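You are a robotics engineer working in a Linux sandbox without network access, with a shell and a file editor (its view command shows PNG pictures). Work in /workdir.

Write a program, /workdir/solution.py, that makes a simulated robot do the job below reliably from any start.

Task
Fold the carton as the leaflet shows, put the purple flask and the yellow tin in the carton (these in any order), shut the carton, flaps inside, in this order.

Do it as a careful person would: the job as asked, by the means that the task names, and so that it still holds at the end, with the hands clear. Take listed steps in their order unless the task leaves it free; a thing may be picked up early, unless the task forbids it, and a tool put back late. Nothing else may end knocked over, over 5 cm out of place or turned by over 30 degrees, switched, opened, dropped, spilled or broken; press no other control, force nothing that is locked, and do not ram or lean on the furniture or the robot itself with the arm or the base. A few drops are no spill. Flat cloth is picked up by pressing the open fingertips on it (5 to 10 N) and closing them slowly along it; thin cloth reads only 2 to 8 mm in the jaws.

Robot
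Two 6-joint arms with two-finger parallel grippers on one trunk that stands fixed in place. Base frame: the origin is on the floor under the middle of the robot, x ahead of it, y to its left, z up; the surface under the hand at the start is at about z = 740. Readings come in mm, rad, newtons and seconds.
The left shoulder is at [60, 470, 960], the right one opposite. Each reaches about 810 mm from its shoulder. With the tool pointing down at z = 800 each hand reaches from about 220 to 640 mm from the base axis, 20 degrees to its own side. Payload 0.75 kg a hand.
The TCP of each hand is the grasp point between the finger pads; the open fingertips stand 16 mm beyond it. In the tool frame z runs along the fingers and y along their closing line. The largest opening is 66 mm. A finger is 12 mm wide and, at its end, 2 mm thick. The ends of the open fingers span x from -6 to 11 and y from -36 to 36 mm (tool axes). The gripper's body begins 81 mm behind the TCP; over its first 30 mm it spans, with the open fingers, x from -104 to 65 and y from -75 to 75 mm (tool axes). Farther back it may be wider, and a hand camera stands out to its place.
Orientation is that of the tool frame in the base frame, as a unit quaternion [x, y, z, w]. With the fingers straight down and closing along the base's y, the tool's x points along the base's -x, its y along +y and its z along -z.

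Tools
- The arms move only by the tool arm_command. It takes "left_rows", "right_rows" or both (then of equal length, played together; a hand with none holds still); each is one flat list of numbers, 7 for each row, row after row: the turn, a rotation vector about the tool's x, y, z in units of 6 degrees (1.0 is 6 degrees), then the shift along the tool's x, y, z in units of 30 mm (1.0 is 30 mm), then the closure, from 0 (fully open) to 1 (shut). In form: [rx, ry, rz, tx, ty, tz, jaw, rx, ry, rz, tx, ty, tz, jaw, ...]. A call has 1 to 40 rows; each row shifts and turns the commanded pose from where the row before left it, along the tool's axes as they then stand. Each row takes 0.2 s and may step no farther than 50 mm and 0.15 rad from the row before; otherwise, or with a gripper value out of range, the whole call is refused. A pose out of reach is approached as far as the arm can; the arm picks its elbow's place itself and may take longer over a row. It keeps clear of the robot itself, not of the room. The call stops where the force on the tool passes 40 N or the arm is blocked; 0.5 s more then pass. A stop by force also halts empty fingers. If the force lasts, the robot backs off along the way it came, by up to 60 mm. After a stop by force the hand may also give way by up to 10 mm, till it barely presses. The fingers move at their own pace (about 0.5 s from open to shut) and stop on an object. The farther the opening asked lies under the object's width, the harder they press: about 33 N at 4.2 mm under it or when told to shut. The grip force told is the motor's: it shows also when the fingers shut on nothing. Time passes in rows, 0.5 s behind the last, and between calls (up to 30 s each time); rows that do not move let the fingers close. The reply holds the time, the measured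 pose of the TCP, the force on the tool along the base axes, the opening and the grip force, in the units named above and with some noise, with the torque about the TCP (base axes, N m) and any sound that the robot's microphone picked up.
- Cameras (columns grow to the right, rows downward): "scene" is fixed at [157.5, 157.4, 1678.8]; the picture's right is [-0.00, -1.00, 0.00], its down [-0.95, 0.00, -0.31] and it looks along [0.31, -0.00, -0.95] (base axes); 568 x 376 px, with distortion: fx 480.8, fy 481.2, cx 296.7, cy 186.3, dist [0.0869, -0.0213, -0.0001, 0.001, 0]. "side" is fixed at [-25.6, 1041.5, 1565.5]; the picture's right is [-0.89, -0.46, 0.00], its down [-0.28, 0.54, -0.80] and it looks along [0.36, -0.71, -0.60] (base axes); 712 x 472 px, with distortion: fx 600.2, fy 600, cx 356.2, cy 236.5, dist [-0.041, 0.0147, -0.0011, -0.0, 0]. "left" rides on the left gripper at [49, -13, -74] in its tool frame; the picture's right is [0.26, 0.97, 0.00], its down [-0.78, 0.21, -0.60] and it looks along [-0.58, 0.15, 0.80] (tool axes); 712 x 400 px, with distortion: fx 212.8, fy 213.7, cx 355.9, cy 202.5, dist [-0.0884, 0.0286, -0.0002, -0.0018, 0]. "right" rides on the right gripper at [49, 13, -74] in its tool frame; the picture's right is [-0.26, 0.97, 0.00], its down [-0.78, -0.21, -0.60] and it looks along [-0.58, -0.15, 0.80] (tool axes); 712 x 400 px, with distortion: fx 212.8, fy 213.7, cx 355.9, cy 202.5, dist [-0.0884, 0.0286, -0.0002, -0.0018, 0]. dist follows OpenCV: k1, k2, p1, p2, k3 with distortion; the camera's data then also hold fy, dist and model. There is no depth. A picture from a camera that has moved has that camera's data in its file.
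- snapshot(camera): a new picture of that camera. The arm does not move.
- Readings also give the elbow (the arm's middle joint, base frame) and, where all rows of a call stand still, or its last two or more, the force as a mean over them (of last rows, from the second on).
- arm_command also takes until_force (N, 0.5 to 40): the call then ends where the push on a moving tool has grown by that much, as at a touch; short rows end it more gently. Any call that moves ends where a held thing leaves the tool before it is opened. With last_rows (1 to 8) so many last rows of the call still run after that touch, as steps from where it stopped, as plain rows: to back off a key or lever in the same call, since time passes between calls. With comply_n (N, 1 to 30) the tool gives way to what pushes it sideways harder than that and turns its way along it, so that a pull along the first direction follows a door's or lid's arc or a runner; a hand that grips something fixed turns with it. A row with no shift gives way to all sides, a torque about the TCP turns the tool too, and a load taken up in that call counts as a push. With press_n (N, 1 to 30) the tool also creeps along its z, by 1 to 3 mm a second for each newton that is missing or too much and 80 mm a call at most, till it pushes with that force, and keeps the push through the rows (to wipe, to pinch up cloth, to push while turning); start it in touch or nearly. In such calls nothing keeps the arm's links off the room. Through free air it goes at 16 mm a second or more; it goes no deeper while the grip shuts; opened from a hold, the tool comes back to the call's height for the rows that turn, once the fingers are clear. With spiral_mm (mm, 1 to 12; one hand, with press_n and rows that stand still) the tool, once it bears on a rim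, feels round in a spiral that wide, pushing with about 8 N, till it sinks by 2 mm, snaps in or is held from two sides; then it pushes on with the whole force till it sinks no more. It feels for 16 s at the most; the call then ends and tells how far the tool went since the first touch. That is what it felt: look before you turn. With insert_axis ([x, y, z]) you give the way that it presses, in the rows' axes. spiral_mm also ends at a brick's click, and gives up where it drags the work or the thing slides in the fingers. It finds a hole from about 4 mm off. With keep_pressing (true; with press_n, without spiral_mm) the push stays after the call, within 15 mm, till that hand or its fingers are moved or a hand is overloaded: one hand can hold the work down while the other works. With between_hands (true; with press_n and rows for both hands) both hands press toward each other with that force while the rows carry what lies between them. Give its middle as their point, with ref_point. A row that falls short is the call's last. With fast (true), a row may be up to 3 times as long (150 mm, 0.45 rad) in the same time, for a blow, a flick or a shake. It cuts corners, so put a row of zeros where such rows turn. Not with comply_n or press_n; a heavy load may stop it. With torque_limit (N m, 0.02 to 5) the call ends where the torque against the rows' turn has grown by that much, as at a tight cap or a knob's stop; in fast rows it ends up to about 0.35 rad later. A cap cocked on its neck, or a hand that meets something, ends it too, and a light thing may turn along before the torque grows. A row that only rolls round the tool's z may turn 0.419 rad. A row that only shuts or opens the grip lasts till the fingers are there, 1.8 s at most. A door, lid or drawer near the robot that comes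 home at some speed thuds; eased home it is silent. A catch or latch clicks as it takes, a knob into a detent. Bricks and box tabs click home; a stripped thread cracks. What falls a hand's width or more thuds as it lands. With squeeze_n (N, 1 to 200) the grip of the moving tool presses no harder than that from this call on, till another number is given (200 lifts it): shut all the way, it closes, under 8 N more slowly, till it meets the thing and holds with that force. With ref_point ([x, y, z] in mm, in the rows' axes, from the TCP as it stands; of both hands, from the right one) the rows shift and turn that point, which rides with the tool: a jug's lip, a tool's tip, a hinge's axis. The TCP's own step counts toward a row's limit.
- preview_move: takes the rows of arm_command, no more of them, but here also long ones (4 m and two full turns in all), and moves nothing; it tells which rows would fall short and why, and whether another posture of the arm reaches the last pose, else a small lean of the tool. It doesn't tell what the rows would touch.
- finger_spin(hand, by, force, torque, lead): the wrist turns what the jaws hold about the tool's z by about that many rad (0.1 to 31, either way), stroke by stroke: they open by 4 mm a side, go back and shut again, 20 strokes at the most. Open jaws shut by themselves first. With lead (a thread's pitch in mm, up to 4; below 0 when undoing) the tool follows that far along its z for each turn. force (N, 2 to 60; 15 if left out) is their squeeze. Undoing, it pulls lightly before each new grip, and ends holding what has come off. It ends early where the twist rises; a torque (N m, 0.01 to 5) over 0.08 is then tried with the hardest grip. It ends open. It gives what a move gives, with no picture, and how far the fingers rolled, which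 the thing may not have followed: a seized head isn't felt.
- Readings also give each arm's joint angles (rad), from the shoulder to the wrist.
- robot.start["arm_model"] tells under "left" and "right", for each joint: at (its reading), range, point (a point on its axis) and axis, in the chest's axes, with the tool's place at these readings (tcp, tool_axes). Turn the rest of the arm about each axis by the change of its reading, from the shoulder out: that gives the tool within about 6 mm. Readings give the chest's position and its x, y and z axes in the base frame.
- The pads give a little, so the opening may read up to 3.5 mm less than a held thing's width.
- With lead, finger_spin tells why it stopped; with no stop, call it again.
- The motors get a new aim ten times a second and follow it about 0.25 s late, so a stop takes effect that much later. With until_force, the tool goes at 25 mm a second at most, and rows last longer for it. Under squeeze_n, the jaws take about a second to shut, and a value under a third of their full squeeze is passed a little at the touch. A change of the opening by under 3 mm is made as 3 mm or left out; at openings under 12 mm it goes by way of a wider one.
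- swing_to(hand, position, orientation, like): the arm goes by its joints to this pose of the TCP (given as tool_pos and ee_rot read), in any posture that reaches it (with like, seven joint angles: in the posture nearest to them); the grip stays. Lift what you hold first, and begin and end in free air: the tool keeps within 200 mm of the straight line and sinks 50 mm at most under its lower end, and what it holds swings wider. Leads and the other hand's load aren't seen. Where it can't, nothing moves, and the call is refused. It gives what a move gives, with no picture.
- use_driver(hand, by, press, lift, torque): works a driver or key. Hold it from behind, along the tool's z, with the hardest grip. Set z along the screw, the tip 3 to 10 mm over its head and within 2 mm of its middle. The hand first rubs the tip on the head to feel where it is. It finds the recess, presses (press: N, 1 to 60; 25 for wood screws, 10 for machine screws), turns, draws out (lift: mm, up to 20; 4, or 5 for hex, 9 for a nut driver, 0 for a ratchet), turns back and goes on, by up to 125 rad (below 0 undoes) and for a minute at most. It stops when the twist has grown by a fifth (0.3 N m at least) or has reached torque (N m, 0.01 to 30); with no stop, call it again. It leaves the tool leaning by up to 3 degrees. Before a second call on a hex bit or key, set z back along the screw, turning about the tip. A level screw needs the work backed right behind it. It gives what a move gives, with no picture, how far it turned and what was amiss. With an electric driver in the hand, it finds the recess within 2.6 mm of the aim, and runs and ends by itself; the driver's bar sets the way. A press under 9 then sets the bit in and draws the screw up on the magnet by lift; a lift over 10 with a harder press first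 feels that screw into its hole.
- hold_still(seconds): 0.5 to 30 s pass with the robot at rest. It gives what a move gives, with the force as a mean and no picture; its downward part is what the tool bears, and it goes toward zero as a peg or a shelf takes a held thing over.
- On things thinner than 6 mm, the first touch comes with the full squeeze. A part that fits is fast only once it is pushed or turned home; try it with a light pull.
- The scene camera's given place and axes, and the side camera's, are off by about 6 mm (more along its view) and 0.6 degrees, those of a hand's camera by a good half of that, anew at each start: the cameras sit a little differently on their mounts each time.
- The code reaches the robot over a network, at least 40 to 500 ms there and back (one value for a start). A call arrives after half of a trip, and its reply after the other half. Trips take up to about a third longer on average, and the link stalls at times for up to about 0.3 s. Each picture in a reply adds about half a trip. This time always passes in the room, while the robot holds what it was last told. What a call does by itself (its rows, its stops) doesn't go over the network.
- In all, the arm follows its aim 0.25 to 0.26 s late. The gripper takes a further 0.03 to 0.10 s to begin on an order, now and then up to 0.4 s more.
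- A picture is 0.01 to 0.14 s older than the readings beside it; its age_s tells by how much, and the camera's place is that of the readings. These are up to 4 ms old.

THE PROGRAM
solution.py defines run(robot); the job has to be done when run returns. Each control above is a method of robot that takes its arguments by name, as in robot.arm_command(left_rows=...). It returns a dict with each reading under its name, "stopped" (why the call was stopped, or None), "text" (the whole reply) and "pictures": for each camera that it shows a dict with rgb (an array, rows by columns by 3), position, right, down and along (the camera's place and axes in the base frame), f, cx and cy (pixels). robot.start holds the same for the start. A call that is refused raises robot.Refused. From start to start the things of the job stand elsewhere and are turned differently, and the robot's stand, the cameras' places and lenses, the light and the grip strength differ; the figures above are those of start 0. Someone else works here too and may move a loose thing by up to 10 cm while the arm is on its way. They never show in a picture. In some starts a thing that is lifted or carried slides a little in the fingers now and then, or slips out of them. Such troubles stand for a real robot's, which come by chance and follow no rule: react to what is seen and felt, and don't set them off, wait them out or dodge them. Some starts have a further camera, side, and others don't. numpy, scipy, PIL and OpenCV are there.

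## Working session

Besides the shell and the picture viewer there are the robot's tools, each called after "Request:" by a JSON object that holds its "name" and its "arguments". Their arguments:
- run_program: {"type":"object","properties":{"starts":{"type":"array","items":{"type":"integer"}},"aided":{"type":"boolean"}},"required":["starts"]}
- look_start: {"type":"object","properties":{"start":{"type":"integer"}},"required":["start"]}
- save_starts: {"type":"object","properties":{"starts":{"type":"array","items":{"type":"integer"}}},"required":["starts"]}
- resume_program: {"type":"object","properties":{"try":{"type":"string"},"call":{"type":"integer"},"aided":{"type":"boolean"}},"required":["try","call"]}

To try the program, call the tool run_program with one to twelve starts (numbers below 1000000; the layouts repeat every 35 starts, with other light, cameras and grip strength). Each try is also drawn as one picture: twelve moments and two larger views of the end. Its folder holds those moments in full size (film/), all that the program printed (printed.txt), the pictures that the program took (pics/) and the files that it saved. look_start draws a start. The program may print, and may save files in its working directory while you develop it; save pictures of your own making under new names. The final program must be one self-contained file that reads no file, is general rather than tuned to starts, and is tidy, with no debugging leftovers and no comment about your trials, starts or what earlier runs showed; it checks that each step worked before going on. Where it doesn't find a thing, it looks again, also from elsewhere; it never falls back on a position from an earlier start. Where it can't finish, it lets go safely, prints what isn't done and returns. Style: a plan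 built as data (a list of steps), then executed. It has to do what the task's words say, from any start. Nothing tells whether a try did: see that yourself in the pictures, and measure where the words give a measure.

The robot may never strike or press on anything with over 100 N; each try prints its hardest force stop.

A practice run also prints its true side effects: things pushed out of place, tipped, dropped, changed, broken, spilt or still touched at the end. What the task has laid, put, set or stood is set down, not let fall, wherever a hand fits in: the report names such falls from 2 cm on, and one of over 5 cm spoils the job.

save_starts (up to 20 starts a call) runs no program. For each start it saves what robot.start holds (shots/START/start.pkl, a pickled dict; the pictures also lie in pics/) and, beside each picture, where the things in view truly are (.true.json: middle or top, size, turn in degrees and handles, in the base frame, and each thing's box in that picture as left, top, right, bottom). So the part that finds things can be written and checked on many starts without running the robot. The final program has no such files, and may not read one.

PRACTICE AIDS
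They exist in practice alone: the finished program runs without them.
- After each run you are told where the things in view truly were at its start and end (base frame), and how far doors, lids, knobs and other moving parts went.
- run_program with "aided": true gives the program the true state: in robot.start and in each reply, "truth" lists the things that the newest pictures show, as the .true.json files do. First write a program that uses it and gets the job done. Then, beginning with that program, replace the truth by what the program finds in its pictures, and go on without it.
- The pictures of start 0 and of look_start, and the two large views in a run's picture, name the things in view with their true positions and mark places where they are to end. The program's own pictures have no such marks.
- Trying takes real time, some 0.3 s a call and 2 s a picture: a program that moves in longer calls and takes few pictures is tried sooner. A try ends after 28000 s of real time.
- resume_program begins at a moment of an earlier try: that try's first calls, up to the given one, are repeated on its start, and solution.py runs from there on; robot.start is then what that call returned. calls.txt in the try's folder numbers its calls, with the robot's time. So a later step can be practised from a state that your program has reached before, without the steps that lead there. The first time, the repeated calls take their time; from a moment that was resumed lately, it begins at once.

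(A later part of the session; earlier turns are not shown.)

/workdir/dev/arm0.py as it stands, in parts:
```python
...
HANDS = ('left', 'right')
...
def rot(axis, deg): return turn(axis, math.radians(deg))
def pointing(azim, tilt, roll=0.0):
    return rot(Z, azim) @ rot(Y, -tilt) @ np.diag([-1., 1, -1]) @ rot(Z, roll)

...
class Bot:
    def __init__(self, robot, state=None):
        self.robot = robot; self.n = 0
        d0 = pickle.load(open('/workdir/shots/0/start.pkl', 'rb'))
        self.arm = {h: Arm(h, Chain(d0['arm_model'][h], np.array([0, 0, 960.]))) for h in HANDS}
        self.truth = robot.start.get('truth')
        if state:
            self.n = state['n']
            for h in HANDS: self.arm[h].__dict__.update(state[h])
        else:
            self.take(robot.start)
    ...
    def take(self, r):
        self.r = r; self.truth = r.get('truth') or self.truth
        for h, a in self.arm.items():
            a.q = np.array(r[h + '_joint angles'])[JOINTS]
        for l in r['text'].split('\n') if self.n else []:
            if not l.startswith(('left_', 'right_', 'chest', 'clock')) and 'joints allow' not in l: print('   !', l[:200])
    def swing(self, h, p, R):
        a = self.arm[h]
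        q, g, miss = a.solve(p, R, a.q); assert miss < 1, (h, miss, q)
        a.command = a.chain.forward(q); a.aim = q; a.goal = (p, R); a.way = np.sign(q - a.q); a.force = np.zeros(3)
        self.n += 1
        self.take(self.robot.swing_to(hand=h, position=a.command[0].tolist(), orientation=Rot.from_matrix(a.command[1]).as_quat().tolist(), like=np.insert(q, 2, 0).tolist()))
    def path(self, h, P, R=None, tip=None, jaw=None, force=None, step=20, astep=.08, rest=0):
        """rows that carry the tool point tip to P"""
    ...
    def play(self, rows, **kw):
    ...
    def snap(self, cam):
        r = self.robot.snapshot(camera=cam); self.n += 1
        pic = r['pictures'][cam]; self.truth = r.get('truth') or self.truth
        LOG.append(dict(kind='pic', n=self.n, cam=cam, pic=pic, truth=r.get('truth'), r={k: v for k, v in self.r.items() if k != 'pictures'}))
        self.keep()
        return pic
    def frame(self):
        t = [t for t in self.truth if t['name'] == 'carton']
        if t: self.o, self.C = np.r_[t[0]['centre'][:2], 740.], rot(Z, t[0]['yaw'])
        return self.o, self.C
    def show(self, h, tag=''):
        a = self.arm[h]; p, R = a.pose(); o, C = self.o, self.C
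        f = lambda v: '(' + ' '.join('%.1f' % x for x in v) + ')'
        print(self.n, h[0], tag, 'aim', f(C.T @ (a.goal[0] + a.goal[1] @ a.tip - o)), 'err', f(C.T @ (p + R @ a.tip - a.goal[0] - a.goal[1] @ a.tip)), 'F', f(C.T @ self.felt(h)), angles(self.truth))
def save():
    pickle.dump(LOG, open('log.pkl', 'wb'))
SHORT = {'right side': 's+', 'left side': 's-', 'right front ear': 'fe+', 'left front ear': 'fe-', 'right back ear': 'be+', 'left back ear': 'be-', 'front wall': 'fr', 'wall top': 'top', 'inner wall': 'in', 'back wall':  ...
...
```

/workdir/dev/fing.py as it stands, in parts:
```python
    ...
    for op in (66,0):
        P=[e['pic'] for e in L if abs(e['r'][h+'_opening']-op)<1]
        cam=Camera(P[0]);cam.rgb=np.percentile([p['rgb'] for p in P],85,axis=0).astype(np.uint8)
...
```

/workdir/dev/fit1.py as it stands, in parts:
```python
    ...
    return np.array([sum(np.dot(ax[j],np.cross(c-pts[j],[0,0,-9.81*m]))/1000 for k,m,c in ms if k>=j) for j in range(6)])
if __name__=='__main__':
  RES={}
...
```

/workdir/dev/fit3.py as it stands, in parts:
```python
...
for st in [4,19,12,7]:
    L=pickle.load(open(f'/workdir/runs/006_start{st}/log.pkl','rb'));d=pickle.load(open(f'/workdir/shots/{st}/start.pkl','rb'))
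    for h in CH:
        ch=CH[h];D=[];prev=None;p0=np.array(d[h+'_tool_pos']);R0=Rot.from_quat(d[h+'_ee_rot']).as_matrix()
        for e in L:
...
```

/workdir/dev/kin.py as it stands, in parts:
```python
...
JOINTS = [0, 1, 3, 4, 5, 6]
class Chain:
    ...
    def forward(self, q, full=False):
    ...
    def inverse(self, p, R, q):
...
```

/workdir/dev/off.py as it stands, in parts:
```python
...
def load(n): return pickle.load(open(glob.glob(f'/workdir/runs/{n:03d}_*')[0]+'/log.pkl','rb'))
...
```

Request:
{"name": "run_program", "arguments": {"starts": [4], "aided": true}}

```text
start 4: the program crashed; ended at 7 s after 3 calls; force stops 0; side effects: none; picture: runs/008_start4/film.png
truly, at the start (base frame, mm): carton middle [344.0, -38.0, 741.0], turned 6.0 degrees; purple flask middle [524.0, 21.0, 753.0], turned 123.0 degrees; carton inside top [344.0, -36.0, 743.0], turned 6.0 degrees; yellow tin middle [525.0, -186.0, 753.0], turned -146.0 degrees; carton lid middle [324.0, 142.0, 741.0], turned to 0.0 degrees (shut 90.0, open 0.0); carton back wall middle [334.0, 55.0, 741.0], turned to -0.0 degrees (shut 90.0, open 0.0); carton right lid wing middle [414.0, 155.0, 741.0], turned to 0.0 degrees (shut 90.0, open 0.0); carton left lid wing middle [233.0, 135.0, 741.0], turned to 0.0 degrees (shut 90.0, open 0.0); carton right back ear middle [434.0, 65.0, 741.0], turned to 0.0 degrees (shut 90.0, open 0.0); carton lid flap middle [314.0, 225.0, 741.0], turned to 0.0 degrees (shut 90.0, open 0.0); carton inner wall middle [360.0, -175.0, 741.0], turned to 0.0 degrees (shut 90.0, open 0.0); carton left back ear middle [234.0, 43.0, 741.0], turned to 0.0 degrees (shut 90.0, open 0.0); carton wall top middle [357.0, -153.0, 741.0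], turned to 0.0 degrees (shut 90.0, open 0.0); carton front wall middle [355.0, -130.0, 741.0], turned to -0.0 degrees (shut 90.0, open 0.0); carton left front ear middle [255.0, -143.0, 741.0], turned to 0.0 degrees (shut 90.0, open 0.0); battery cell middle [350.0, -372.0, 752.0], turned -90.0 degrees
truly, at the end (base frame, mm): carton middle [344.0, -38.0, 741.0], turned 6.0 degrees; purple flask middle [524.0, 21.0, 753.0], turned 123.0 degrees; carton inside top [344.0, -36.0, 743.0], turned 6.0 degrees; yellow tin middle [525.0, -186.0, 753.0], turned -146.0 degrees; carton right side middle [444.0, -26.0, 741.0], turned to 0.0 degrees (shut 90.0, open 0.0); carton back wall middle [334.0, 55.0, 741.0], turned to -0.0 degrees (shut 90.0, open 0.0); carton right front ear middle [455.0, -120.0, 741.0], turned to 0.0 degrees (shut 90.0, open 0.0); carton left back ear middle [234.0, 43.0, 741.0], turned to 0.0 degrees (shut 90.0, open 0.0); carton right back ear middle [434.0, 65.0, 741.0], turned to 0.0 degrees (shut 90.0, open 0.0); carton left side middle [244.0, -49.0, 741.0], turned to 0.0 degrees (shut 90.0, open 0.0); carton lid middle [324.0, 142.0, 741.0], turned to 0.0 degrees (shut 90.0, open 0.0); carton front wall middle [355.0, -130.0, 741.0], turned to -0.0 degrees (shut 90.0, open 0.0); carton wall top middle [357.0, -153.0, 741.0], turned to 0.0 degrees (shut 90.0, open 0.0); carton left lid wing middle [233.0, 135.0, 741.0], turned to 0.0 degrees (shut 90.0, open 0.0); carton right lid wing middle [414.0, 155.0, 741.0], turned to 0.0 degrees (shut 90.0, open 0.0); carton inner wall middle [360.0, -175.0, 741.0], turned to 0.0 degrees (shut 90.0, open 0.0)
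truly, parts that move: carton lid turns from 90 (shut) to 0 (open) degrees: 0 at the start, 0 to 0 on the way, 0 at the end; carton back wall turns from 90 (shut) to 0 (open) degrees: -0 at the start, -0 to -0 on the way, -0 at the end; carton right lid wing turns from 90 (shut) to 0 (open) degrees: 0 at the start, 0 to 0 on the way, 0 at the end; carton left lid wing turns from 90 (shut) to 0 (open) degrees: 0 at the start, 0 to 0 on the way, 0 at the end; carton right back ear turns from 90 (shut) to 0 (open) degrees: 0 at the start, 0 to 0 on the way, 0 at the end; carton lid flap turns from 90 (shut) to 0 (open) degrees: 0 at the start, 0 to 0 on the way, 0 at the end; carton inner wall turns from 90 (shut) to 0 (open) degrees: 0 at the start, 0 to 0 on the way, 0 at the end; carton left back ear turns from 90 (shut) to 0 (open) degrees: 0 at the start, 0 to 0 on the way, 0 at the end
Traceback (most recent call last):
  File "solution.py", line 183, in run
    b.play({'left': b.path('left', W(0, 55, 20), tip=tl, jaw=0), 'right': b.path('right', W(126, -20, 20), tip=tr)})
    ~~~~~~^^^^^^^^^^^^^^^^^^^^^^^^^^^^^^^^^^^^^^^^^^^^^^^^^^^^^^^^^^^^^^^^^^^^^^^^^^^^^^^^^^^^^^^^^^^^^^^^^^^^^^^^^^
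  File "solution.py", line 144, in play
    self.keep()
    ~~~~~~~~~^^
  File "solution.py", line 102, in keep
    pickle.dump(dict(n=self.n, **{h: self.arm[h].__dict__ for h in HANDS}), open(f'state{self.n}.pkl', 'wb'))
    ~~~~~~~~~~~^^^^^^^^^^^^^^^^^^^^^^^^^^^^^^^^^^^^^^^^^^^^^^^^^^^^^^^^^^^^^^^^^^^^^^^^^^^^^^^^^^^^^^^^^^^^^^
_pickle.PicklingError: Can't pickle <class '<run_path>.Chain'>: import of module '<run_path>' failed
```

```bash
cd /workdir/dev; sed -i "s/\*\*{h: self.arm\[h\].__dict__ for h in HANDS}/**{h: {k: v for k, v in self.arm[h].__dict__.items() if k != 'chain'} for h in HANDS}/" arm0.py
cat > mock.py <<'E'
"""contact-free stand-in for the robot: catches crashes and reach problems before a real try"""
import sys,pickle,glob,json,os,runpy,numpy as np
from scipy.spatial.transform import Rotation as Rot
exec(open('/workdir/dev/kin.py').read())
class Mock:
    class Refused(Exception): pass
    def __init__(s,st):
        s.start=pickle.load(open(f'/workdir/shots/{st}/start.pkl','rb'))
        s.truth=json.load(open(f'/workdir/shots/{st}/pics/000_scene.true.json'))
        if isinstance(s.truth,dict): s.truth=s.truth['things']
        s.start['truth']=s.truth; s.start.setdefault('text','')
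        s.ch={h:Chain(s.start['arm_model'][h],np.array([0,0,960.])) for h in('left','right')}
        s.q={h:np.array(s.start[h+'_joint angles'])[JOINTS] for h in s.ch}; s.cmd={h:s.ch[h].forward(s.q[h]) for h in s.ch}; s.t=0; s.jaw={h:0 for h in s.ch}
    def reply(s):
        r={k:v for k,v in s.start.items() if k not in('pictures','arm_model')}; r.update(text='',stopped=None,clock=s.t,pictures={})
        for h in s.ch:
            p,R=s.ch[h].forward(s.q[h]); r[h+'_joint angles']=np.insert(s.q[h],2,0).tolist(); r[h+'_tool_pos']=p.tolist(); r[h+'_ee_rot']=Rot.from_matrix(R).as_quat().tolist(); r[h+'_opening']=66*(1-s.jaw[h])
        return r
    def swing_to(s,hand,position,orientation,like=None):
        s.cmd[hand]=(np.array(position),Rot.from_quat(orientation).as_matrix()); s.q[hand],e=s.ch[hand].inverse(*s.cmd[hand],np.array(like)[JOINTS] if like else s.q[hand]); s.t+=3; return s.reply()
    def arm_command(s,left_rows=None,right_rows=None,**kw):
        for h,rows in(('left',left_rows),('right',right_rows)):
            if rows is None: continue
            rows=np.reshape(rows,(-1,7)); assert len(rows)<=40
            for r in rows:
                p,R=s.cmd[h]; assert np.linalg.norm(r[:3])*np.radians(6)<=.15 and np.linalg.norm(r[3:6])*30<=50 and 0<=r[6]<=1,(h,r)
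                s.cmd[h]=(p+R@r[3:6]*30,R@Rot.from_rotvec(np.radians(6)*r[:3]).as_matrix()); q,e=s.ch[h].inverse(*s.cmd[h],s.q[h]); s.jaw[h]=r[6]
                if e>1: print('MOCK: out of reach',h,q.round(2))
                if np.abs(q-s.q[h]).max()>.3: print('MOCK: joint jump',h,(q-s.q[h]).round(2),q.round(2))
                s.q[h]=q
        s.t+=.2*len(rows)+.8; return s.reply()
    def hold_still(s,seconds): s.t+=seconds; return s.reply()
    def snapshot(s,camera): return dict(pictures={camera:s.start['pictures'].get(camera)},truth=s.truth)
if __name__=='__main__':
    os.makedirs('/workdir/tmp/mock',exist_ok=True); os.chdir('/workdir/tmp/mock')
    m=Mock(int(sys.argv[1])); runpy.run_path('/workdir/solution.py')['run'](m); print('mock time',m.t)
E
cat kin.py arm0.py e5.py > ../solution.py; python3 mock.py 4 | tail -5
```

```text
   ! 
15 r free aim (128.0 -20.0 22.0) err (5.4 1.5 9.1) F (0.4 1.6 -6.5) C344,-38,741 y6 t0
   ! 
16 r later aim (128.0 -20.0 22.0) err (5.4 1.5 9.1) F (0.4 1.6 -6.5) C344,-38,741 y6 t0
mock time 25.199999999999996
```

```bash
cd /workdir/dev; sed -i "s/if not l.startswith(('left_'/if l and not l.startswith(('left_'/" arm0.py; cat kin.py arm0.py e5.py > ../solution.py
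```

```text
(no output)
```

Request:
{"name": "run_program", "arguments": {"starts": [4], "aided": true}}

```text
start 4: the program ran to its end; ended at 24 s after 17 calls; force stops 0; side effects: kit box is still touched; picture: runs/009_start4/film.png
truly, at the start (base frame, mm): carton middle [344.0, -38.0, 741.0], turned 6.0 degrees; purple flask middle [524.0, 21.0, 753.0], turned 123.0 degrees; carton inside top [344.0, -36.0, 743.0], turned 6.0 degrees; yellow tin middle [525.0, -186.0, 753.0], turned -146.0 degrees; carton lid middle [324.0, 142.0, 741.0], turned to 0.0 degrees (shut 90.0, open 0.0); carton back wall middle [334.0, 55.0, 741.0], turned to -0.0 degrees (shut 90.0, open 0.0); carton right lid wing middle [414.0, 155.0, 741.0], turned to 0.0 degrees (shut 90.0, open 0.0); carton left lid wing middle [233.0, 135.0, 741.0], turned to 0.0 degrees (shut 90.0, open 0.0); carton right back ear middle [434.0, 65.0, 741.0], turned to 0.0 degrees (shut 90.0, open 0.0); carton lid flap middle [314.0, 225.0, 741.0], turned to 0.0 degrees (shut 90.0, open 0.0); carton inner wall middle [360.0, -175.0, 741.0], turned to 0.0 degrees (shut 90.0, open 0.0); carton left back ear middle [234.0, 43.0, 741.0], turned to 0.0 degrees (shut 90.0, open 0.0); carton wall top middle [357.0, -153.0, 741.0], turned to 0.0 degrees (shut 90.0, open 0.0); carton front wall middle [355.0, -130.0, 741.0], turned to -0.0 degrees (shut 90.0, open 0.0); carton left front ear middle [255.0, -143.0, 741.0], turned to 0.0 degrees (shut 90.0, open 0.0); battery cell middle [350.0, -372.0, 752.0], turned -90.0 degrees
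truly, at the end (base frame, mm): carton middle [343.0, -40.0, 741.0], turned 6.0 degrees; purple flask middle [524.0, 21.0, 753.0], turned 123.0 degrees; carton inside top [343.0, -38.0, 743.0], turned 6.0 degrees; yellow tin middle [525.0, -186.0, 753.0], turned -146.0 degrees; carton back wall middle [334.0, 53.0, 741.0], turned to 0.1 degrees (shut 90.0, open 0.0); carton right side middle [443.0, -29.0, 742.0], turned to 0.8 degrees (shut 90.0, open 0.0); carton right front ear middle [453.0, -123.0, 742.0], turned to -0.0 degrees (shut 90.0, open 0.0); carton right back ear middle [434.0, 63.0, 742.0], turned to 0.1 degrees (shut 90.0, open 0.0); carton left back ear middle [234.0, 42.0, 742.0], turned to 0.1 degrees (shut 90.0, open 0.0); carton left side middle [243.0, -50.0, 742.0], turned to 0.1 degrees (shut 90.0, open 0.0); carton lid middle [325.0, 141.0, 741.0], turned to -0.1 degrees (shut 90.0, open 0.0); carton front wall middle [353.0, -133.0, 742.0], turned to -0.0 degrees (shut 90.0, open 0.0); carton wall top middle [355.0, -155.0, 742.0], turned to -0.0 degrees (shut 90.0, open 0.0); carton right lid wing middle [415.0, 152.0, 742.0], turned to -0.0 degrees (shut 90.0, open 0.0); carton left lid wing middle [234.0, 134.0, 741.0], turned to 0.0 degrees (shut 90.0, open 0.0); carton inner wall middle [358.0, -177.0, 742.0], turned to -0.0 degrees (shut 90.0, open 0.0)
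truly, parts that move: carton lid turns from 90 (shut) to 0 (open) degrees: 0 at the start, -0.1 to 0 on the way, -0.1 at the end; carton back wall turns from 90 (shut) to 0 (open) degrees: -0 at the start, -0 to 0.1 on the way, 0.1 at the end; carton right lid wing turns from 90 (shut) to 0 (open) degrees: 0 at the start, 0 to 0 on the way, -0 at the end; carton left lid wing turns from 90 (shut) to 0 (open) degrees: 0 at the start, 0 to 0 on the way, 0 at the end; carton right back ear turns from 90 (shut) to 0 (open) degrees: 0 at the start, 0 to 0.1 on the way, 0.1 at the end; carton lid flap turns from 90 (shut) to 0 (open) degrees: 0 at the start, 0 to 0 on the way, 0 at the end; carton inner wall turns from 90 (shut) to 0 (open) degrees: 0 at the start, 0 to 0 on the way, -0 at the end; carton left back ear turns from 90 (shut) to 0 (open) degrees: 0 at the start, 0 to 0.1 on the way, 0.1 at the end
4 l  aim (-0.0 55.0 20.0) err (-1.6 1.6 0.8) F (0.4 -0.7 -1.2) C344,-38,741 y6 t0
4 r  aim (126.0 -20.0 20.0) err (1.6 0.7 1.3) F (1.2 1.4 -3.1) C344,-38,741 y6 t0
5 l  aim (-0.0 55.0 2.8) err (0.4 -1.5 0.8) F (-1.8 4.9 -6.9) C345,-39,741 y7 t0
5 r  aim (126.0 -20.0 0.0) err (-1.2 -1.1 -1.4) F (-1.1 -1.0 1.4) C345,-39,741 y7 t0
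6 r  aim (119.5 -20.0 0.0) err (-0.2 0.2 1.3) F (-3.2 -0.2 0.2) C345,-39,741 y7 t0 s+=1
8 r 5 aim (119.5 -20.0 3.3) err (-1.7 -0.8 -1.2) F (-3.4 -0.6 2.1) C344,-39,741 y6 t0 s+=2
9 r 10 aim (119.2 -20.0 6.6) err (-1.9 -1.2 -2.8) F (-4.1 -1.3 3.4) C343,-40,741 y6 t0 s+=5
10 r 20 aim (117.7 -20.0 13.0) err (-8.1 1.6 -3.5) F (2.0 1.4 -0.9) C343,-40,741 y6 t0 s+=1
11 r 30 aim (115.1 -20.0 19.0) err (-6.4 0.9 -3.3) F (1.5 1.5 -1.6) C343,-40,741 y6 t0 s+=1
12 r 45 aim (109.4 -20.0 26.9) err (-3.8 -0.0 -4.2) F (-0.8 -0.0 0.0) C343,-40,741 y6 t0 s+=1
14 l  aim (-0.0 55.0 2.8) err (-0.3 -1.5 -0.0) F (-1.7 5.4 -6.6) C343,-40,741 y6 t0 s+=1
15 r free aim (128.0 -20.0 22.0) err (0.7 1.0 0.1) F (-0.5 -0.3 0.0) C343,-40,741 y6 t0 s+=1
16 r later aim (128.0 -20.0 22.0) err (2.0 -0.0 0.0) F (-0.5 0.3 -0.5) C343,-40,741 y6 t0 s+=1
```

```bash
cd /workdir; python3 dev/sheet.py 9 '*' 2 712 6 20
```

```text
['008_right.png', '016_right.png', '017_left.png', '019_side.png']
```

View /workdir/tmp/s.png

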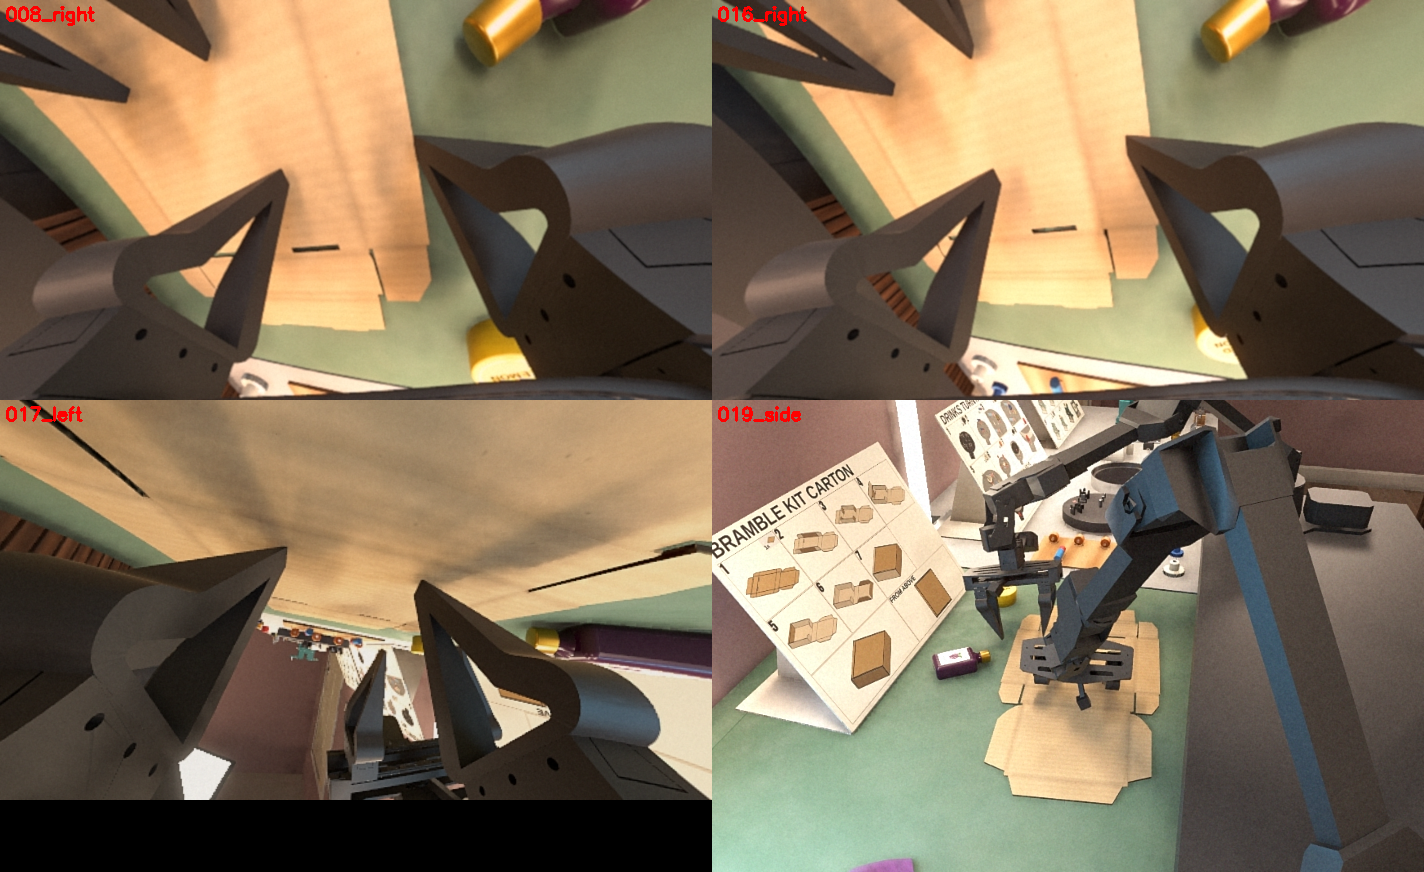

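```bash
cd /workdir/dev; cat > e5.py <<'E'
def run(robot):
    b = Bot(robot); o, C = b.frame()
    RES = pickle.load(open('/workdir/tmp/res.pkl', 'rb'))
    for h in HANDS: b.arm[h].offset = RES[4, h][0][:6]
    W = lambda *P: b.o + b.C @ np.array(P, float)
    try:
        RL = C @ pointing(-90, 40); tl = [8, 0, 16]
        RR = C @ rot(Y, 8) @ pointing(90, 2, 180); y = -45
        tr = [-3, 33 * np.sign((C.T @ RR)[0, 1]), 16]
        b.swing('left', W(0, 150, 170), RL); b.swing('right', W(70, -80, 150), RR)
        b.play({'left': b.path('left', W(20, 40, 20), tip=tl, jaw=0), 'right': b.path('right', W(126, y, 20), tip=tr)})
        b.snap('scene')
        b.play({'left': b.path('left', W(20, 40, 2.8), step=4) + b.path('left', W(20, 40, 2.8), force=[0, 0, -20]),
                'right': b.path('right', W(126, y, 0), step=4) + b.path('right', W(126, y, 0), force=[0, 0, -2])})
        b.frame(); b.show('left'); b.show('right')
        def arc(th, r=38, pre=9, below=1.4, tan=0):
            c, s = np.cos(np.radians(th)), np.sin(np.radians(th))
            return b.path('right', W(81.5 + r * c + 1.4 * s, y, 1.4 + r * s - below), force=C @ (pre * np.array([-c, 0, -s]) + tan * np.array([-s, 0, c])), step=3)
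        b.play({'right': b.path('right', W(119.5, y, 0), force=[0, 0, -2], step=2) + arc(0, tan=-2)}); b.show('right')
        for th in (2, 5, 10, 15, 20, 25, 30, 37, 45):
            b.play({'right': arc(th, tan=min(th * .3, 3))}); b.show('right', th)
        b.snap('right'); b.show('left')
        b.play({'right': b.path('right', W(128, y, 15), force=[0, 0, 0], step=3)}); b.show('right', 'free')
        b.take(robot.hold_still(seconds=3)); b.show('right', 'later')
    finally:
        save()
E
cat kin.py arm0.py e5.py > ../solution.py; python3 mock.py 4 | grep -i -E "mock|error"
```

```text
mock time 29.799999999999997
```

Request:
{"name": "run_program", "arguments": {"starts": [4], "aided": true}}

```text
start 4: the program ran to its end; ended at 28 s after 18 calls; force stops 0; side effects: kit box is still touched; picture: runs/010_start4/film.png
truly, at the start (base frame, mm): carton middle [344.0, -38.0, 741.0], turned 6.0 degrees; purple flask middle [524.0, 21.0, 753.0], turned 123.0 degrees; carton inside top [344.0, -36.0, 743.0], turned 6.0 degrees; yellow tin middle [525.0, -186.0, 753.0], turned -146.0 degrees; carton lid middle [324.0, 142.0, 741.0], turned to 0.0 degrees (shut 90.0, open 0.0); carton back wall middle [334.0, 55.0, 741.0], turned to -0.0 degrees (shut 90.0, open 0.0); carton right lid wing middle [414.0, 155.0, 741.0], turned to 0.0 degrees (shut 90.0, open 0.0); carton left lid wing middle [233.0, 135.0, 741.0], turned to 0.0 degrees (shut 90.0, open 0.0); carton right back ear middle [434.0, 65.0, 741.0], turned to 0.0 degrees (shut 90.0, open 0.0); carton lid flap middle [314.0, 225.0, 741.0], turned to 0.0 degrees (shut 90.0, open 0.0); carton inner wall middle [360.0, -175.0, 741.0], turned to 0.0 degrees (shut 90.0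, open 0.0); carton left back ear middle [234.0, 43.0, 741.0], turned to 0.0 degrees (shut 90.0, open 0.0); carton wall top middle [357.0, -153.0, 741.0], turned to 0.0 degrees (shut 90.0, open 0.0); carton front wall middle [355.0, -130.0, 741.0], turned to -0.0 degrees (shut 90.0, open 0.0); carton left front ear middle [255.0, -143.0, 741.0], turned to 0.0 degrees (shut 90.0, open 0.0); battery cell middle [350.0, -372.0, 752.0], turned -90.0 degrees
truly, at the end (base frame, mm): carton middle [340.0, -41.0, 741.0], turned 5.0 degrees; purple flask middle [524.0, 21.0, 753.0], turned 123.0 degrees; carton inside top [340.0, -39.0, 743.0], turned 5.0 degrees; yellow tin middle [525.0, -186.0, 753.0], turned -146.0 degrees; carton right side middle [440.0, -32.0, 742.0], turned to 1.4 degrees (shut 90.0, open 0.0); carton back wall middle [332.0, 52.0, 742.0], turned to 0.3 degrees (shut 90.0, open 0.0); carton right front ear middle [448.0, -126.0, 742.0], turned to -0.0 degrees (shut 90.0, open 0.0); carton right back ear middle [432.0, 60.0, 742.0], turned to 0.1 degrees (shut 90.0, open 0.0); carton front wall middle [348.0, -133.0, 742.0], turned to -0.0 degrees (shut 90.0, open 0.0); carton left back ear middle [232.0, 43.0, 742.0], turned to 0.1 degrees (shut 90.0, open 0.0); carton left side middle [240.0, -49.0, 742.0], turned to 0.1 degrees (shut 90.0, open 0.0); carton wall top middle [350.0, -156.0, 742.0], turned to -0.0 degrees (shut 90.0, open 0.0); carton lid middle [325.0, 140.0, 742.0], turned to -0.3 degrees (shut 90.0, open 0.0); carton inner wall middle [351.0, -178.0, 742.0], turned to -0.0 degrees (shut 90.0, open 0.0); carton right lid wing middle [415.0, 150.0, 742.0], turned to -0.0 degrees (shut 90.0, open 0.0); carton left lid wing middle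 [233.0, 135.0, 742.0], turned to -0.0 degrees (shut 90.0, open 0.0)
truly, parts that move: carton lid turns from 90 (shut) to 0 (open) degrees: 0 at the start, -0.3 to 0 on the way, -0.3 at the end; carton back wall turns from 90 (shut) to 0 (open) degrees: -0 at the start, -0 to 0.3 on the way, 0.3 at the end; carton right lid wing turns from 90 (shut) to 0 (open) degrees: 0 at the start, 0 to 0 on the way, -0 at the end; carton left lid wing turns from 90 (shut) to 0 (open) degrees: 0 at the start, 0 to 0 on the way, -0 at the end; carton right back ear turns from 90 (shut) to 0 (open) degrees: 0 at the start, 0 to 0.1 on the way, 0.1 at the end; carton lid flap turns from 90 (shut) to 0 (open) degrees: 0 at the start, 0 to 0 on the way, 0 at the end; carton inner wall turns from 90 (shut) to 0 (open) degrees: 0 at the start, 0 to 0 on the way, -0 at the end; carton left back ear turns from 90 (shut) to 0 (open) degrees: 0 at the start, 0 to 0.1 on the way, 0.1 at the end
5 l  aim (19.1 41.1 2.8) err (-0.5 -0.9 0.3) F (-1.0 3.2 -18.0) C345,-39,741 y6 t0
5 r  aim (125.1 -43.9 0.0) err (-0.8 0.6 -0.6) F (-0.7 -0.9 -0.4) C345,-39,741 y6 t0
6 r  aim (119.5 -45.0 0.0) err (-3.1 -1.5 -0.2) F (-7.6 0.7 -0.9) C344,-39,741 y6 t0 s+=1
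7 r 2 aim (119.5 -45.0 1.3) err (-4.0 -2.2 -0.4) F (-6.2 1.7 0.4) C343,-39,741 y6 t0 s+=3
8 r 5 aim (119.5 -45.0 3.3) err (-4.5 -2.6 -1.3) F (-5.9 2.0 1.0) C342,-40,741 y6 t0 s+=4
9 r 10 aim (119.2 -45.0 6.6) err (-5.6 -3.7 -2.9) F (-4.7 3.2 1.1) C341,-40,741 y5 t0 s+=7
10 r 15 aim (118.6 -45.0 9.8) err (-4.9 -3.6 -5.0) F (-6.2 2.3 2.1) C341,-40,741 y5 t0 s+=8
11 r 20 aim (117.7 -45.0 13.0) err (-4.6 -4.1 -5.0) F (-6.4 2.4 1.4) C341,-40,741 y5 t0 s+=13
12 r 25 aim (116.5 -45.0 16.1) err (-4.9 -5.2 -7.0) F (-6.1 2.8 1.2) C340,-40,741 y5 t0 s+=14
13 r 30 aim (115.1 -45.0 19.0) err (-17.1 6.4 -6.7) F (-1.1 -0.6 0.3) C340,-41,741 y5 t0 s+=1
14 r 37 aim (112.7 -45.0 22.9) err (-18.7 7.2 -9.1) F (0.4 -0.4 -0.8) C340,-41,741 y5 t0 s+=1
15 r 45 aim (109.4 -45.0 26.9) err (-17.0 5.6 -10.1) F (-0.6 -0.7 -0.8) C340,-41,741 y5 t0 s+=1
16 l  aim (19.1 41.1 2.8) err (-4.4 -2.2 0.1) F (1.3 1.8 -18.3) C340,-41,741 y5 t0 s+=1
17 r free aim (128.0 -45.0 15.0) err (0.4 0.2 0.6) F (1.0 0.8 -1.9) C340,-41,741 y5 t0 s+=1
17 r later aim (128.0 -45.0 15.0) err (0.7 0.4 0.6) F (1.2 0.9 -2.5) C340,-41,741 y5 t0 s+=1
```

```bash
cd /workdir/dev; cat > e5.py <<'E'
def run(robot):
    b = Bot(robot); o, C = b.frame()
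    RES = pickle.load(open('/workdir/tmp/res.pkl', 'rb'))
    for h in HANDS: b.arm[h].offset = RES[4, h][0][:6]
    W = lambda *P: b.o + b.C @ np.array(P, float)
    try:
        RL = C @ pointing(-90, 40); tl = [8, 0, 16]
        RR = C @ rot(Y, 6) @ pointing(90, 0, 180); y = -45
        tr = [-3, 33 * np.sign((C.T @ RR)[0, 1]), 16]
        b.swing('left', W(0, 150, 170), RL); b.swing('right', W(70, -80, 150), RR)
        b.play({'left': b.path('left', W(-10, 40, 20), tip=tl, jaw=0), 'right': b.path('right', W(126, y, 20), tip=tr)})
        b.snap('scene')
        b.play({'left': b.path('left', W(-10, 40, 2.8), step=4) + b.path('left', W(-10, 40, 2.8), force=[0, 0, -25]),
                'right': b.path('right', W(124, y, 0), step=4) + b.path('right', W(124, y, 0), force=[0, 0, -5])})
        b.frame(); b.show('left'); b.show('right')
        def arc(th, r=38, pre=13, below=1.4, tan=0):
            c, s = np.cos(np.radians(th)), np.sin(np.radians(th)); b.frame()
            return b.path('right', W(81.5 + r * c + 1.4 * s, y, 1.4 + r * s - below), force=C @ (pre * np.array([-c, 0, -s]) + tan * np.array([-s, 0, c])), step=3)
        b.play({'right': b.path('right', W(119.5, y, 0), force=C @ [-5, 0, -5], step=2) + arc(0, tan=-5), 'left': b.path('left', W(-10, 40, 2.8), force=C @ [6, 0, -25])}); b.show('right')
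        for th in (5, 10, 15, 20, 25, 30, 37, 45):
            b.play({'right': arc(th, tan=min(th * .3, 4))}); b.show('right', th)
        b.snap('right'); b.show('left')
        b.play({'right': b.path('right', W(128, y, 15), force=[0, 0, 0], step=3), 'left': b.path('left', W(-10, 40, 2.8), force=C @ [0, 0, -25])}); b.show('right', 'free')
        b.take(robot.hold_still(seconds=3)); b.show('right', 'later')
    finally:
        save()
E
cat kin.py arm0.py e5.py > ../solution.py; python3 mock.py 4 | grep -i -E "mock|error"
```

```text
mock time 29.199999999999996
```

Request:
{"name": "run_program", "arguments": {"starts": [4], "aided": true}}

```text
start 4: the program ran to its end; ended at 27 s after 17 calls; force stops 0; side effects: kit box is still touched; picture: runs/011_start4/film.png
truly, at the start (base frame, mm): carton middle [344.0, -38.0, 741.0], turned 6.0 degrees; purple flask middle [524.0, 21.0, 753.0], turned 123.0 degrees; carton inside top [344.0, -36.0, 743.0], turned 6.0 degrees; yellow tin middle [525.0, -186.0, 753.0], turned -146.0 degrees; carton lid middle [324.0, 142.0, 741.0], turned to 0.0 degrees (shut 90.0, open 0.0); carton back wall middle [334.0, 55.0, 741.0], turned to -0.0 degrees (shut 90.0, open 0.0); carton right lid wing middle [414.0, 155.0, 741.0], turned to 0.0 degrees (shut 90.0, open 0.0); carton left lid wing middle [233.0, 135.0, 741.0], turned to 0.0 degrees (shut 90.0, open 0.0); carton right back ear middle [434.0, 65.0, 741.0], turned to 0.0 degrees (shut 90.0, open 0.0); carton lid flap middle [314.0, 225.0, 741.0], turned to 0.0 degrees (shut 90.0, open 0.0); carton inner wall middle [360.0, -175.0, 741.0], turned to 0.0 degrees (shut 90.0, open 0.0); carton left back ear middle [234.0, 43.0, 741.0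], turned to 0.0 degrees (shut 90.0, open 0.0); carton wall top middle [357.0, -153.0, 741.0], turned to 0.0 degrees (shut 90.0, open 0.0); carton front wall middle [355.0, -130.0, 741.0], turned to -0.0 degrees (shut 90.0, open 0.0); carton left front ear middle [255.0, -143.0, 741.0], turned to 0.0 degrees (shut 90.0, open 0.0); battery cell middle [350.0, -372.0, 752.0], turned -90.0 degrees
truly, at the end (base frame, mm): carton middle [340.0, -43.0, 741.0], turned 3.0 degrees; purple flask middle [524.0, 21.0, 753.0], turned 123.0 degrees; carton inside top [339.0, -41.0, 743.0], turned 3.0 degrees; yellow tin middle [525.0, -186.0, 753.0], turned -146.0 degrees; carton back wall middle [334.0, 50.0, 741.0], turned to 0.2 degrees (shut 90.0, open 0.0); carton right side middle [438.0, -37.0, 749.0], turned to 24.4 degrees (shut 90.0, open 0.0); carton right front ear middle [444.0, -131.0, 749.0], turned to -0.0 degrees (shut 90.0, open 0.0); carton left back ear middle [234.0, 43.0, 742.0], turned to 0.5 degrees (shut 90.0, open 0.0); carton left side middle [239.0, -49.0, 741.0], turned to 0.2 degrees (shut 90.0, open 0.0); carton front wall middle [345.0, -136.0, 742.0], turned to -0.0 degrees (shut 90.0, open 0.0); carton right back ear middle [432.0, 55.0, 749.0], turned to 0.1 degrees (shut 90.0, open 0.0); carton wall top middle [347.0, -158.0, 742.0], turned to -0.0 degrees (shut 90.0, open 0.0); carton lid middle [329.0, 138.0, 742.0], turned to -0.0 degrees (shut 90.0, open 0.0); carton inner wall middle [348.0, -180.0, 742.0], turned to -0.0 degrees (shut 90.0, open 0.0); carton left lid wing middle [237.0, 135.0, 742.0], turned to -0.0 degrees (shut 90.0, open 0.0); carton left front ear middle [245.0, -143.0, 742.0], turned to -0.0 degrees (shut 90.0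, open 0.0)
truly, parts that move: carton lid turns from 90 (shut) to 0 (open) degrees: 0 at the start, 0 to 0 on the way, -0 at the end; carton back wall turns from 90 (shut) to 0 (open) degrees: -0 at the start, -0 to 0.2 on the way, 0.2 at the end; carton right lid wing turns from 90 (shut) to 0 (open) degrees: 0 at the start, 0 to 0 on the way, 0 at the end; carton left lid wing turns from 90 (shut) to 0 (open) degrees: 0 at the start, 0 to 0 on the way, -0 at the end; carton right back ear turns from 90 (shut) to 0 (open) degrees: 0 at the start, 0 to 0.1 on the way, 0.1 at the end; carton lid flap turns from 90 (shut) to 0 (open) degrees: 0 at the start, 0 to 0 on the way, 0 at the end; carton inner wall turns from 90 (shut) to 0 (open) degrees: 0 at the start, 0 to 0 on the way, -0 at the end; carton left back ear turns from 90 (shut) to 0 (open) degrees: 0 at the start, 0 to 0.5 on the way, 0.5 at the end
5 l  aim (-10.2 41.3 2.8) err (0.3 -1.3 -0.0) F (-2.5 7.3 -19.8) C345,-39,741 y7 t0
5 r  aim (122.3 -46.0 0.0) err (-0.6 -0.1 -0.3) F (-1.1 -1.0 -2.9) C345,-39,741 y7 t0
6 r  aim (119.5 -45.0 0.0) err (-2.6 -3.0 -0.3) F (-12.2 1.1 -3.0) C344,-39,741 y6 t0
7 r 5 aim (119.5 -45.0 3.3) err (-2.3 -2.3 0.4) F (-10.8 1.9 -0.3) C343,-40,741 y6 t0 s+=6
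8 r 10 aim (119.2 -45.0 6.6) err (-2.1 -2.4 -1.2) F (-11.2 1.8 0.5) C343,-40,741 y5 t0 s+=10
9 r 15 aim (118.6 -45.0 9.8) err (-2.6 -2.7 -1.6) F (-10.5 2.3 -0.5) C342,-41,741 y5 t0 s+=15
10 r 20 aim (117.7 -45.0 13.0) err (-3.2 -3.5 -1.7) F (-10.1 2.7 -1.6) C341,-42,741 y4 t0 s+=19
11 r 25 aim (116.5 -45.0 16.1) err (-3.8 -3.0 0.7) F (-9.4 2.7 -4.0) C340,-42,741 y3 t0 s+=28
12 r 30 aim (115.1 -45.0 19.0) err (-3.8 -1.0 3.2) F (-10.4 0.6 -4.4) C340,-42,741 y3 t0 s+=38
13 r 37 aim (112.7 -45.0 22.9) err (-4.3 -0.6 2.9) F (-8.8 1.5 -7.4) C339,-43,741 y3 t0 s+=44
14 r 45 aim (109.4 -45.0 26.9) err (-5.6 -0.4 3.6) F (-6.5 2.4 -10.8) C339,-43,741 y3 t0 s+=56
15 l  aim (-6.6 42.9 2.8) err (-3.3 -1.9 0.2) F (6.0 3.8 -22.0) C339,-43,741 y3 t0 s+=56
16 r free aim (128.0 -45.0 15.0) err (-0.3 -1.2 0.2) F (1.9 1.9 -2.2) C340,-43,741 y3 t0 s+=24
16 r later aim (128.0 -45.0 15.0) err (1.3 -1.4 0.8) F (1.0 1.6 -2.2) C340,-43,741 y3 t0 s+=24
```

```bash
cd /workdir/dev; cat >> arm0.py <<'E'
def resumed(robot, run, n):
    import glob
    b = Bot(robot, pickle.load(open(glob.glob(f'/workdir/runs/{run:03d}_*')[0] + f'/state{n}.pkl', 'rb')))
    if hasattr(robot, 'load'): robot.load(b)
    return b
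def now(b, tag):
    return [t['now'] for t in b.truth if SHORT.get(t['name'][7:]) == tag][0]
E
python3 - <<'E'
s=open('/workdir/dev/mock.py').read()
s=s.replace("    def reply(s):","""    def load(s,b):
        for h,a in b.arm.items(): s.q[h]=a.q.copy(); s.cmd[h]=a.command
    def reply(s):""")
open('/workdir/dev/mock.py','w').write(s)
E
cat > e6.py <<'E'
def run(robot):
    b = resumed(robot, 11, 16); b.snap('scene'); o, C = b.frame()
    W = lambda *P: b.o + b.C @ np.array(P, float)
    try:
        y = -25
        RR = C @ rot(Y, 6) @ pointing(90, 0, 180)
        def arc(th, pre=0):
            c, s = np.cos(np.radians(th)), np.sin(np.radians(th))
            P = W(81.5 + 38 * c + 1.4 * s - 2 * s, y, max(1, 38 * s - 12)) if th <= 85 else W(81.5 + 26 * c + 1.4 * s, y, 1.4 + 26 * s - 1.4 * c)
            return b.path('right', P, force=C @ (pre * np.array([-c, 0, -s]) + 2 * np.array([-s, 0, c])), step=4)
        def free():
            a = b.arm['right']; P = a.goal[0] + a.goal[1] @ a.tip
            b.play({'right': b.path('right', W(118, y, 24), force=[0, 0, 0], step=4)}); b.show('right', 'free')
        b.play({'right': b.path('right', W(124, y, 4), RR, step=5)}); b.show('right')
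        b.play({'right': sum([arc(t, 4 if t < 50 else 0) for t in (24, 30, 40, 50, 60)], [])}); b.show('right')
        b.play({'right': sum([arc(t) for t in (70, 80, 90)], [])}); b.show('right'); free()
        b.play({'right': sum([arc(t) for t in (70, 80, 90, 100, 110)], [])}); b.show('right'); free()
        b.play({'right': sum([arc(t) for t in (90, 100, 110)], [])}); b.show('right')
        b.take(robot.hold_still(seconds=10)); b.show('right', 'later'); free()
        b.play({'right': sum([arc(t) for t in (90, 100, 110, 125)], [])}); b.show('right'); b.snap('side'); free()
        b.snap('right')
        b.take(robot.hold_still(seconds=10)); b.show('right', 'later')
    finally:
        save()
E
cat kin.py arm0.py e6.py > ../solution.py; python3 mock.py 4 | grep -i -E "mock|error"
```

```text
Traceback (most recent call last):
  File "/workdir/dev/mock.py", line 38, in <module>
    m=Mock(int(sys.argv[1])); runpy.run_path('/workdir/solution.py')['run'](m); print('mock time',m.t)
                              ~~~~~~~~~~~~~~~~~~~~~~~~~~~~~~~~~~~~~~~~~~~~~^^^
  File "/workdir/solution.py", line 181, in run
    b = resumed(robot, 11, 16); b.snap('scene'); o, C = b.frame()
                                ~~~~~~^^^^^^^^^
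  File "/workdir/solution.py", line 153, in snap
    LOG.append(dict(kind='pic', n=self.n, cam=cam, pic=pic, truth=r.get('truth'), r={k: v for k, v in self.r.items() if k != 'pictures'}))
                                                                                                      ^^^^^^
AttributeError: 'Bot' object has no attribute 'r'
```

Request:
{"name": "resume_program", "arguments": {"try": "011_start4", "call": 16, "aided": true}}

```text
start 4: the program crashed; ended at 24 s after 0 calls; force stops 0; side effects: kit box is still touched; picture: runs/012_start4/film.png
truly, at the start (base frame, mm): carton middle [344.0, -38.0, 741.0], turned 6.0 degrees; purple flask middle [524.0, 21.0, 753.0], turned 123.0 degrees; carton inside top [344.0, -36.0, 743.0], turned 6.0 degrees; yellow tin middle [525.0, -186.0, 753.0], turned -146.0 degrees; carton lid middle [324.0, 142.0, 741.0], turned to 0.0 degrees (shut 90.0, open 0.0); carton back wall middle [334.0, 55.0, 741.0], turned to -0.0 degrees (shut 90.0, open 0.0); carton right lid wing middle [414.0, 155.0, 741.0], turned to 0.0 degrees (shut 90.0, open 0.0); carton left lid wing middle [233.0, 135.0, 741.0], turned to 0.0 degrees (shut 90.0, open 0.0); carton right back ear middle [434.0, 65.0, 741.0], turned to 0.0 degrees (shut 90.0, open 0.0); carton lid flap middle [314.0, 225.0, 741.0], turned to 0.0 degrees (shut 90.0, open 0.0); carton inner wall middle [360.0, -175.0, 741.0], turned to 0.0 degrees (shut 90.0, open 0.0); carton left back ear middle [234.0, 43.0, 741.0], turned to 0.0 degrees (shut 90.0, open 0.0); carton wall top middle [357.0, -153.0, 741.0], turned to 0.0 degrees (shut 90.0, open 0.0); carton front wall middle [355.0, -130.0, 741.0], turned to -0.0 degrees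 (shut 90.0, open 0.0); carton left front ear middle [255.0, -143.0, 741.0], turned to 0.0 degrees (shut 90.0, open 0.0); battery cell middle [350.0, -372.0, 752.0], turned -90.0 degrees
truly, at the end (base frame, mm): carton middle [340.0, -43.0, 741.0], turned 3.0 degrees; purple flask middle [524.0, 21.0, 753.0], turned 123.0 degrees; carton inside top [339.0, -41.0, 743.0], turned 3.0 degrees; yellow tin middle [525.0, -186.0, 753.0], turned -146.0 degrees; carton back wall middle [334.0, 50.0, 741.0], turned to 0.2 degrees (shut 90.0, open 0.0); carton right side middle [438.0, -37.0, 749.0], turned to 24.4 degrees (shut 90.0, open 0.0); carton right front ear middle [444.0, -131.0, 749.0], turned to -0.0 degrees (shut 90.0, open 0.0); carton left back ear middle [234.0, 44.0, 742.0], turned to 0.5 degrees (shut 90.0, open 0.0); carton left side middle [239.0, -49.0, 741.0], turned to 0.2 degrees (shut 90.0, open 0.0); carton front wall middle [345.0, -136.0, 742.0], turned to -0.0 degrees (shut 90.0, open 0.0); carton right back ear middle [432.0, 55.0, 749.0], turned to 0.1 degrees (shut 90.0, open 0.0); carton wall top middle [346.0, -158.0, 742.0], turned to -0.0 degrees (shut 90.0, open 0.0); carton lid middle [329.0, 138.0, 742.0], turned to -0.0 degrees (shut 90.0, open 0.0); carton inner wall middle [348.0, -180.0, 742.0], turned to -0.0 degrees (shut 90.0, open 0.0); carton left lid wing middle [238.0, 135.0, 742.0], turned to -0.0 degrees (shut 90.0, open 0.0); carton left front ear middle [245.0, -143.0, 742.0], turned to -0.0 degrees (shut 90.0, open 0.0)
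truly, parts that move: carton lid turns from 90 (shut) to 0 (open) degrees: 0 at the start, 0 to 0 on the way, -0 at the end; carton back wall turns from 90 (shut) to 0 (open) degrees: -0 at the start, -0 to 0.2 on the way, 0.2 at the end; carton right lid wing turns from 90 (shut) to 0 (open) degrees: 0 at the start, 0 to 0 on the way, 0 at the end; carton left lid wing turns from 90 (shut) to 0 (open) degrees: 0 at the start, 0 to 0 on the way, -0 at the end; carton right back ear turns from 90 (shut) to 0 (open) degrees: 0 at the start, 0 to 0.1 on the way, 0.1 at the end; carton lid flap turns from 90 (shut) to 0 (open) degrees: 0 at the start, 0 to 0 on the way, 0 at the end; carton inner wall turns from 90 (shut) to 0 (open) degrees: 0 at the start, 0 to 0 on the way, -0 at the end; carton left back ear turns from 90 (shut) to 0 (open) degrees: 0 at the start, 0 to 0.5 on the way, 0.5 at the end
Traceback (most recent call last):
  File "solution.py", line 181, in run
    b = resumed(robot, 11, 16); b.snap('scene'); o, C = b.frame()
  File "solution.py", line 176, in resumed
    if hasattr(robot, 'load'): robot.load(b)
                               ~~~~~~~~~~^^^
TypeError: Robot.__getattr__.<locals>.call() takes 0 positional arguments but 1 was given
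```

```bash
cd /workdir/dev; sed -i "s/if hasattr(robot, 'load'): robot.load(b)/b.r = {}\n    if type(robot).__name__ == 'Mock': robot.load(b)/" arm0.py; cat kin.py arm0.py e6.py > ../solution.py; python3 mock.py 4 | grep -i -E "mock|error"
```

```text
mock time 50.6
```

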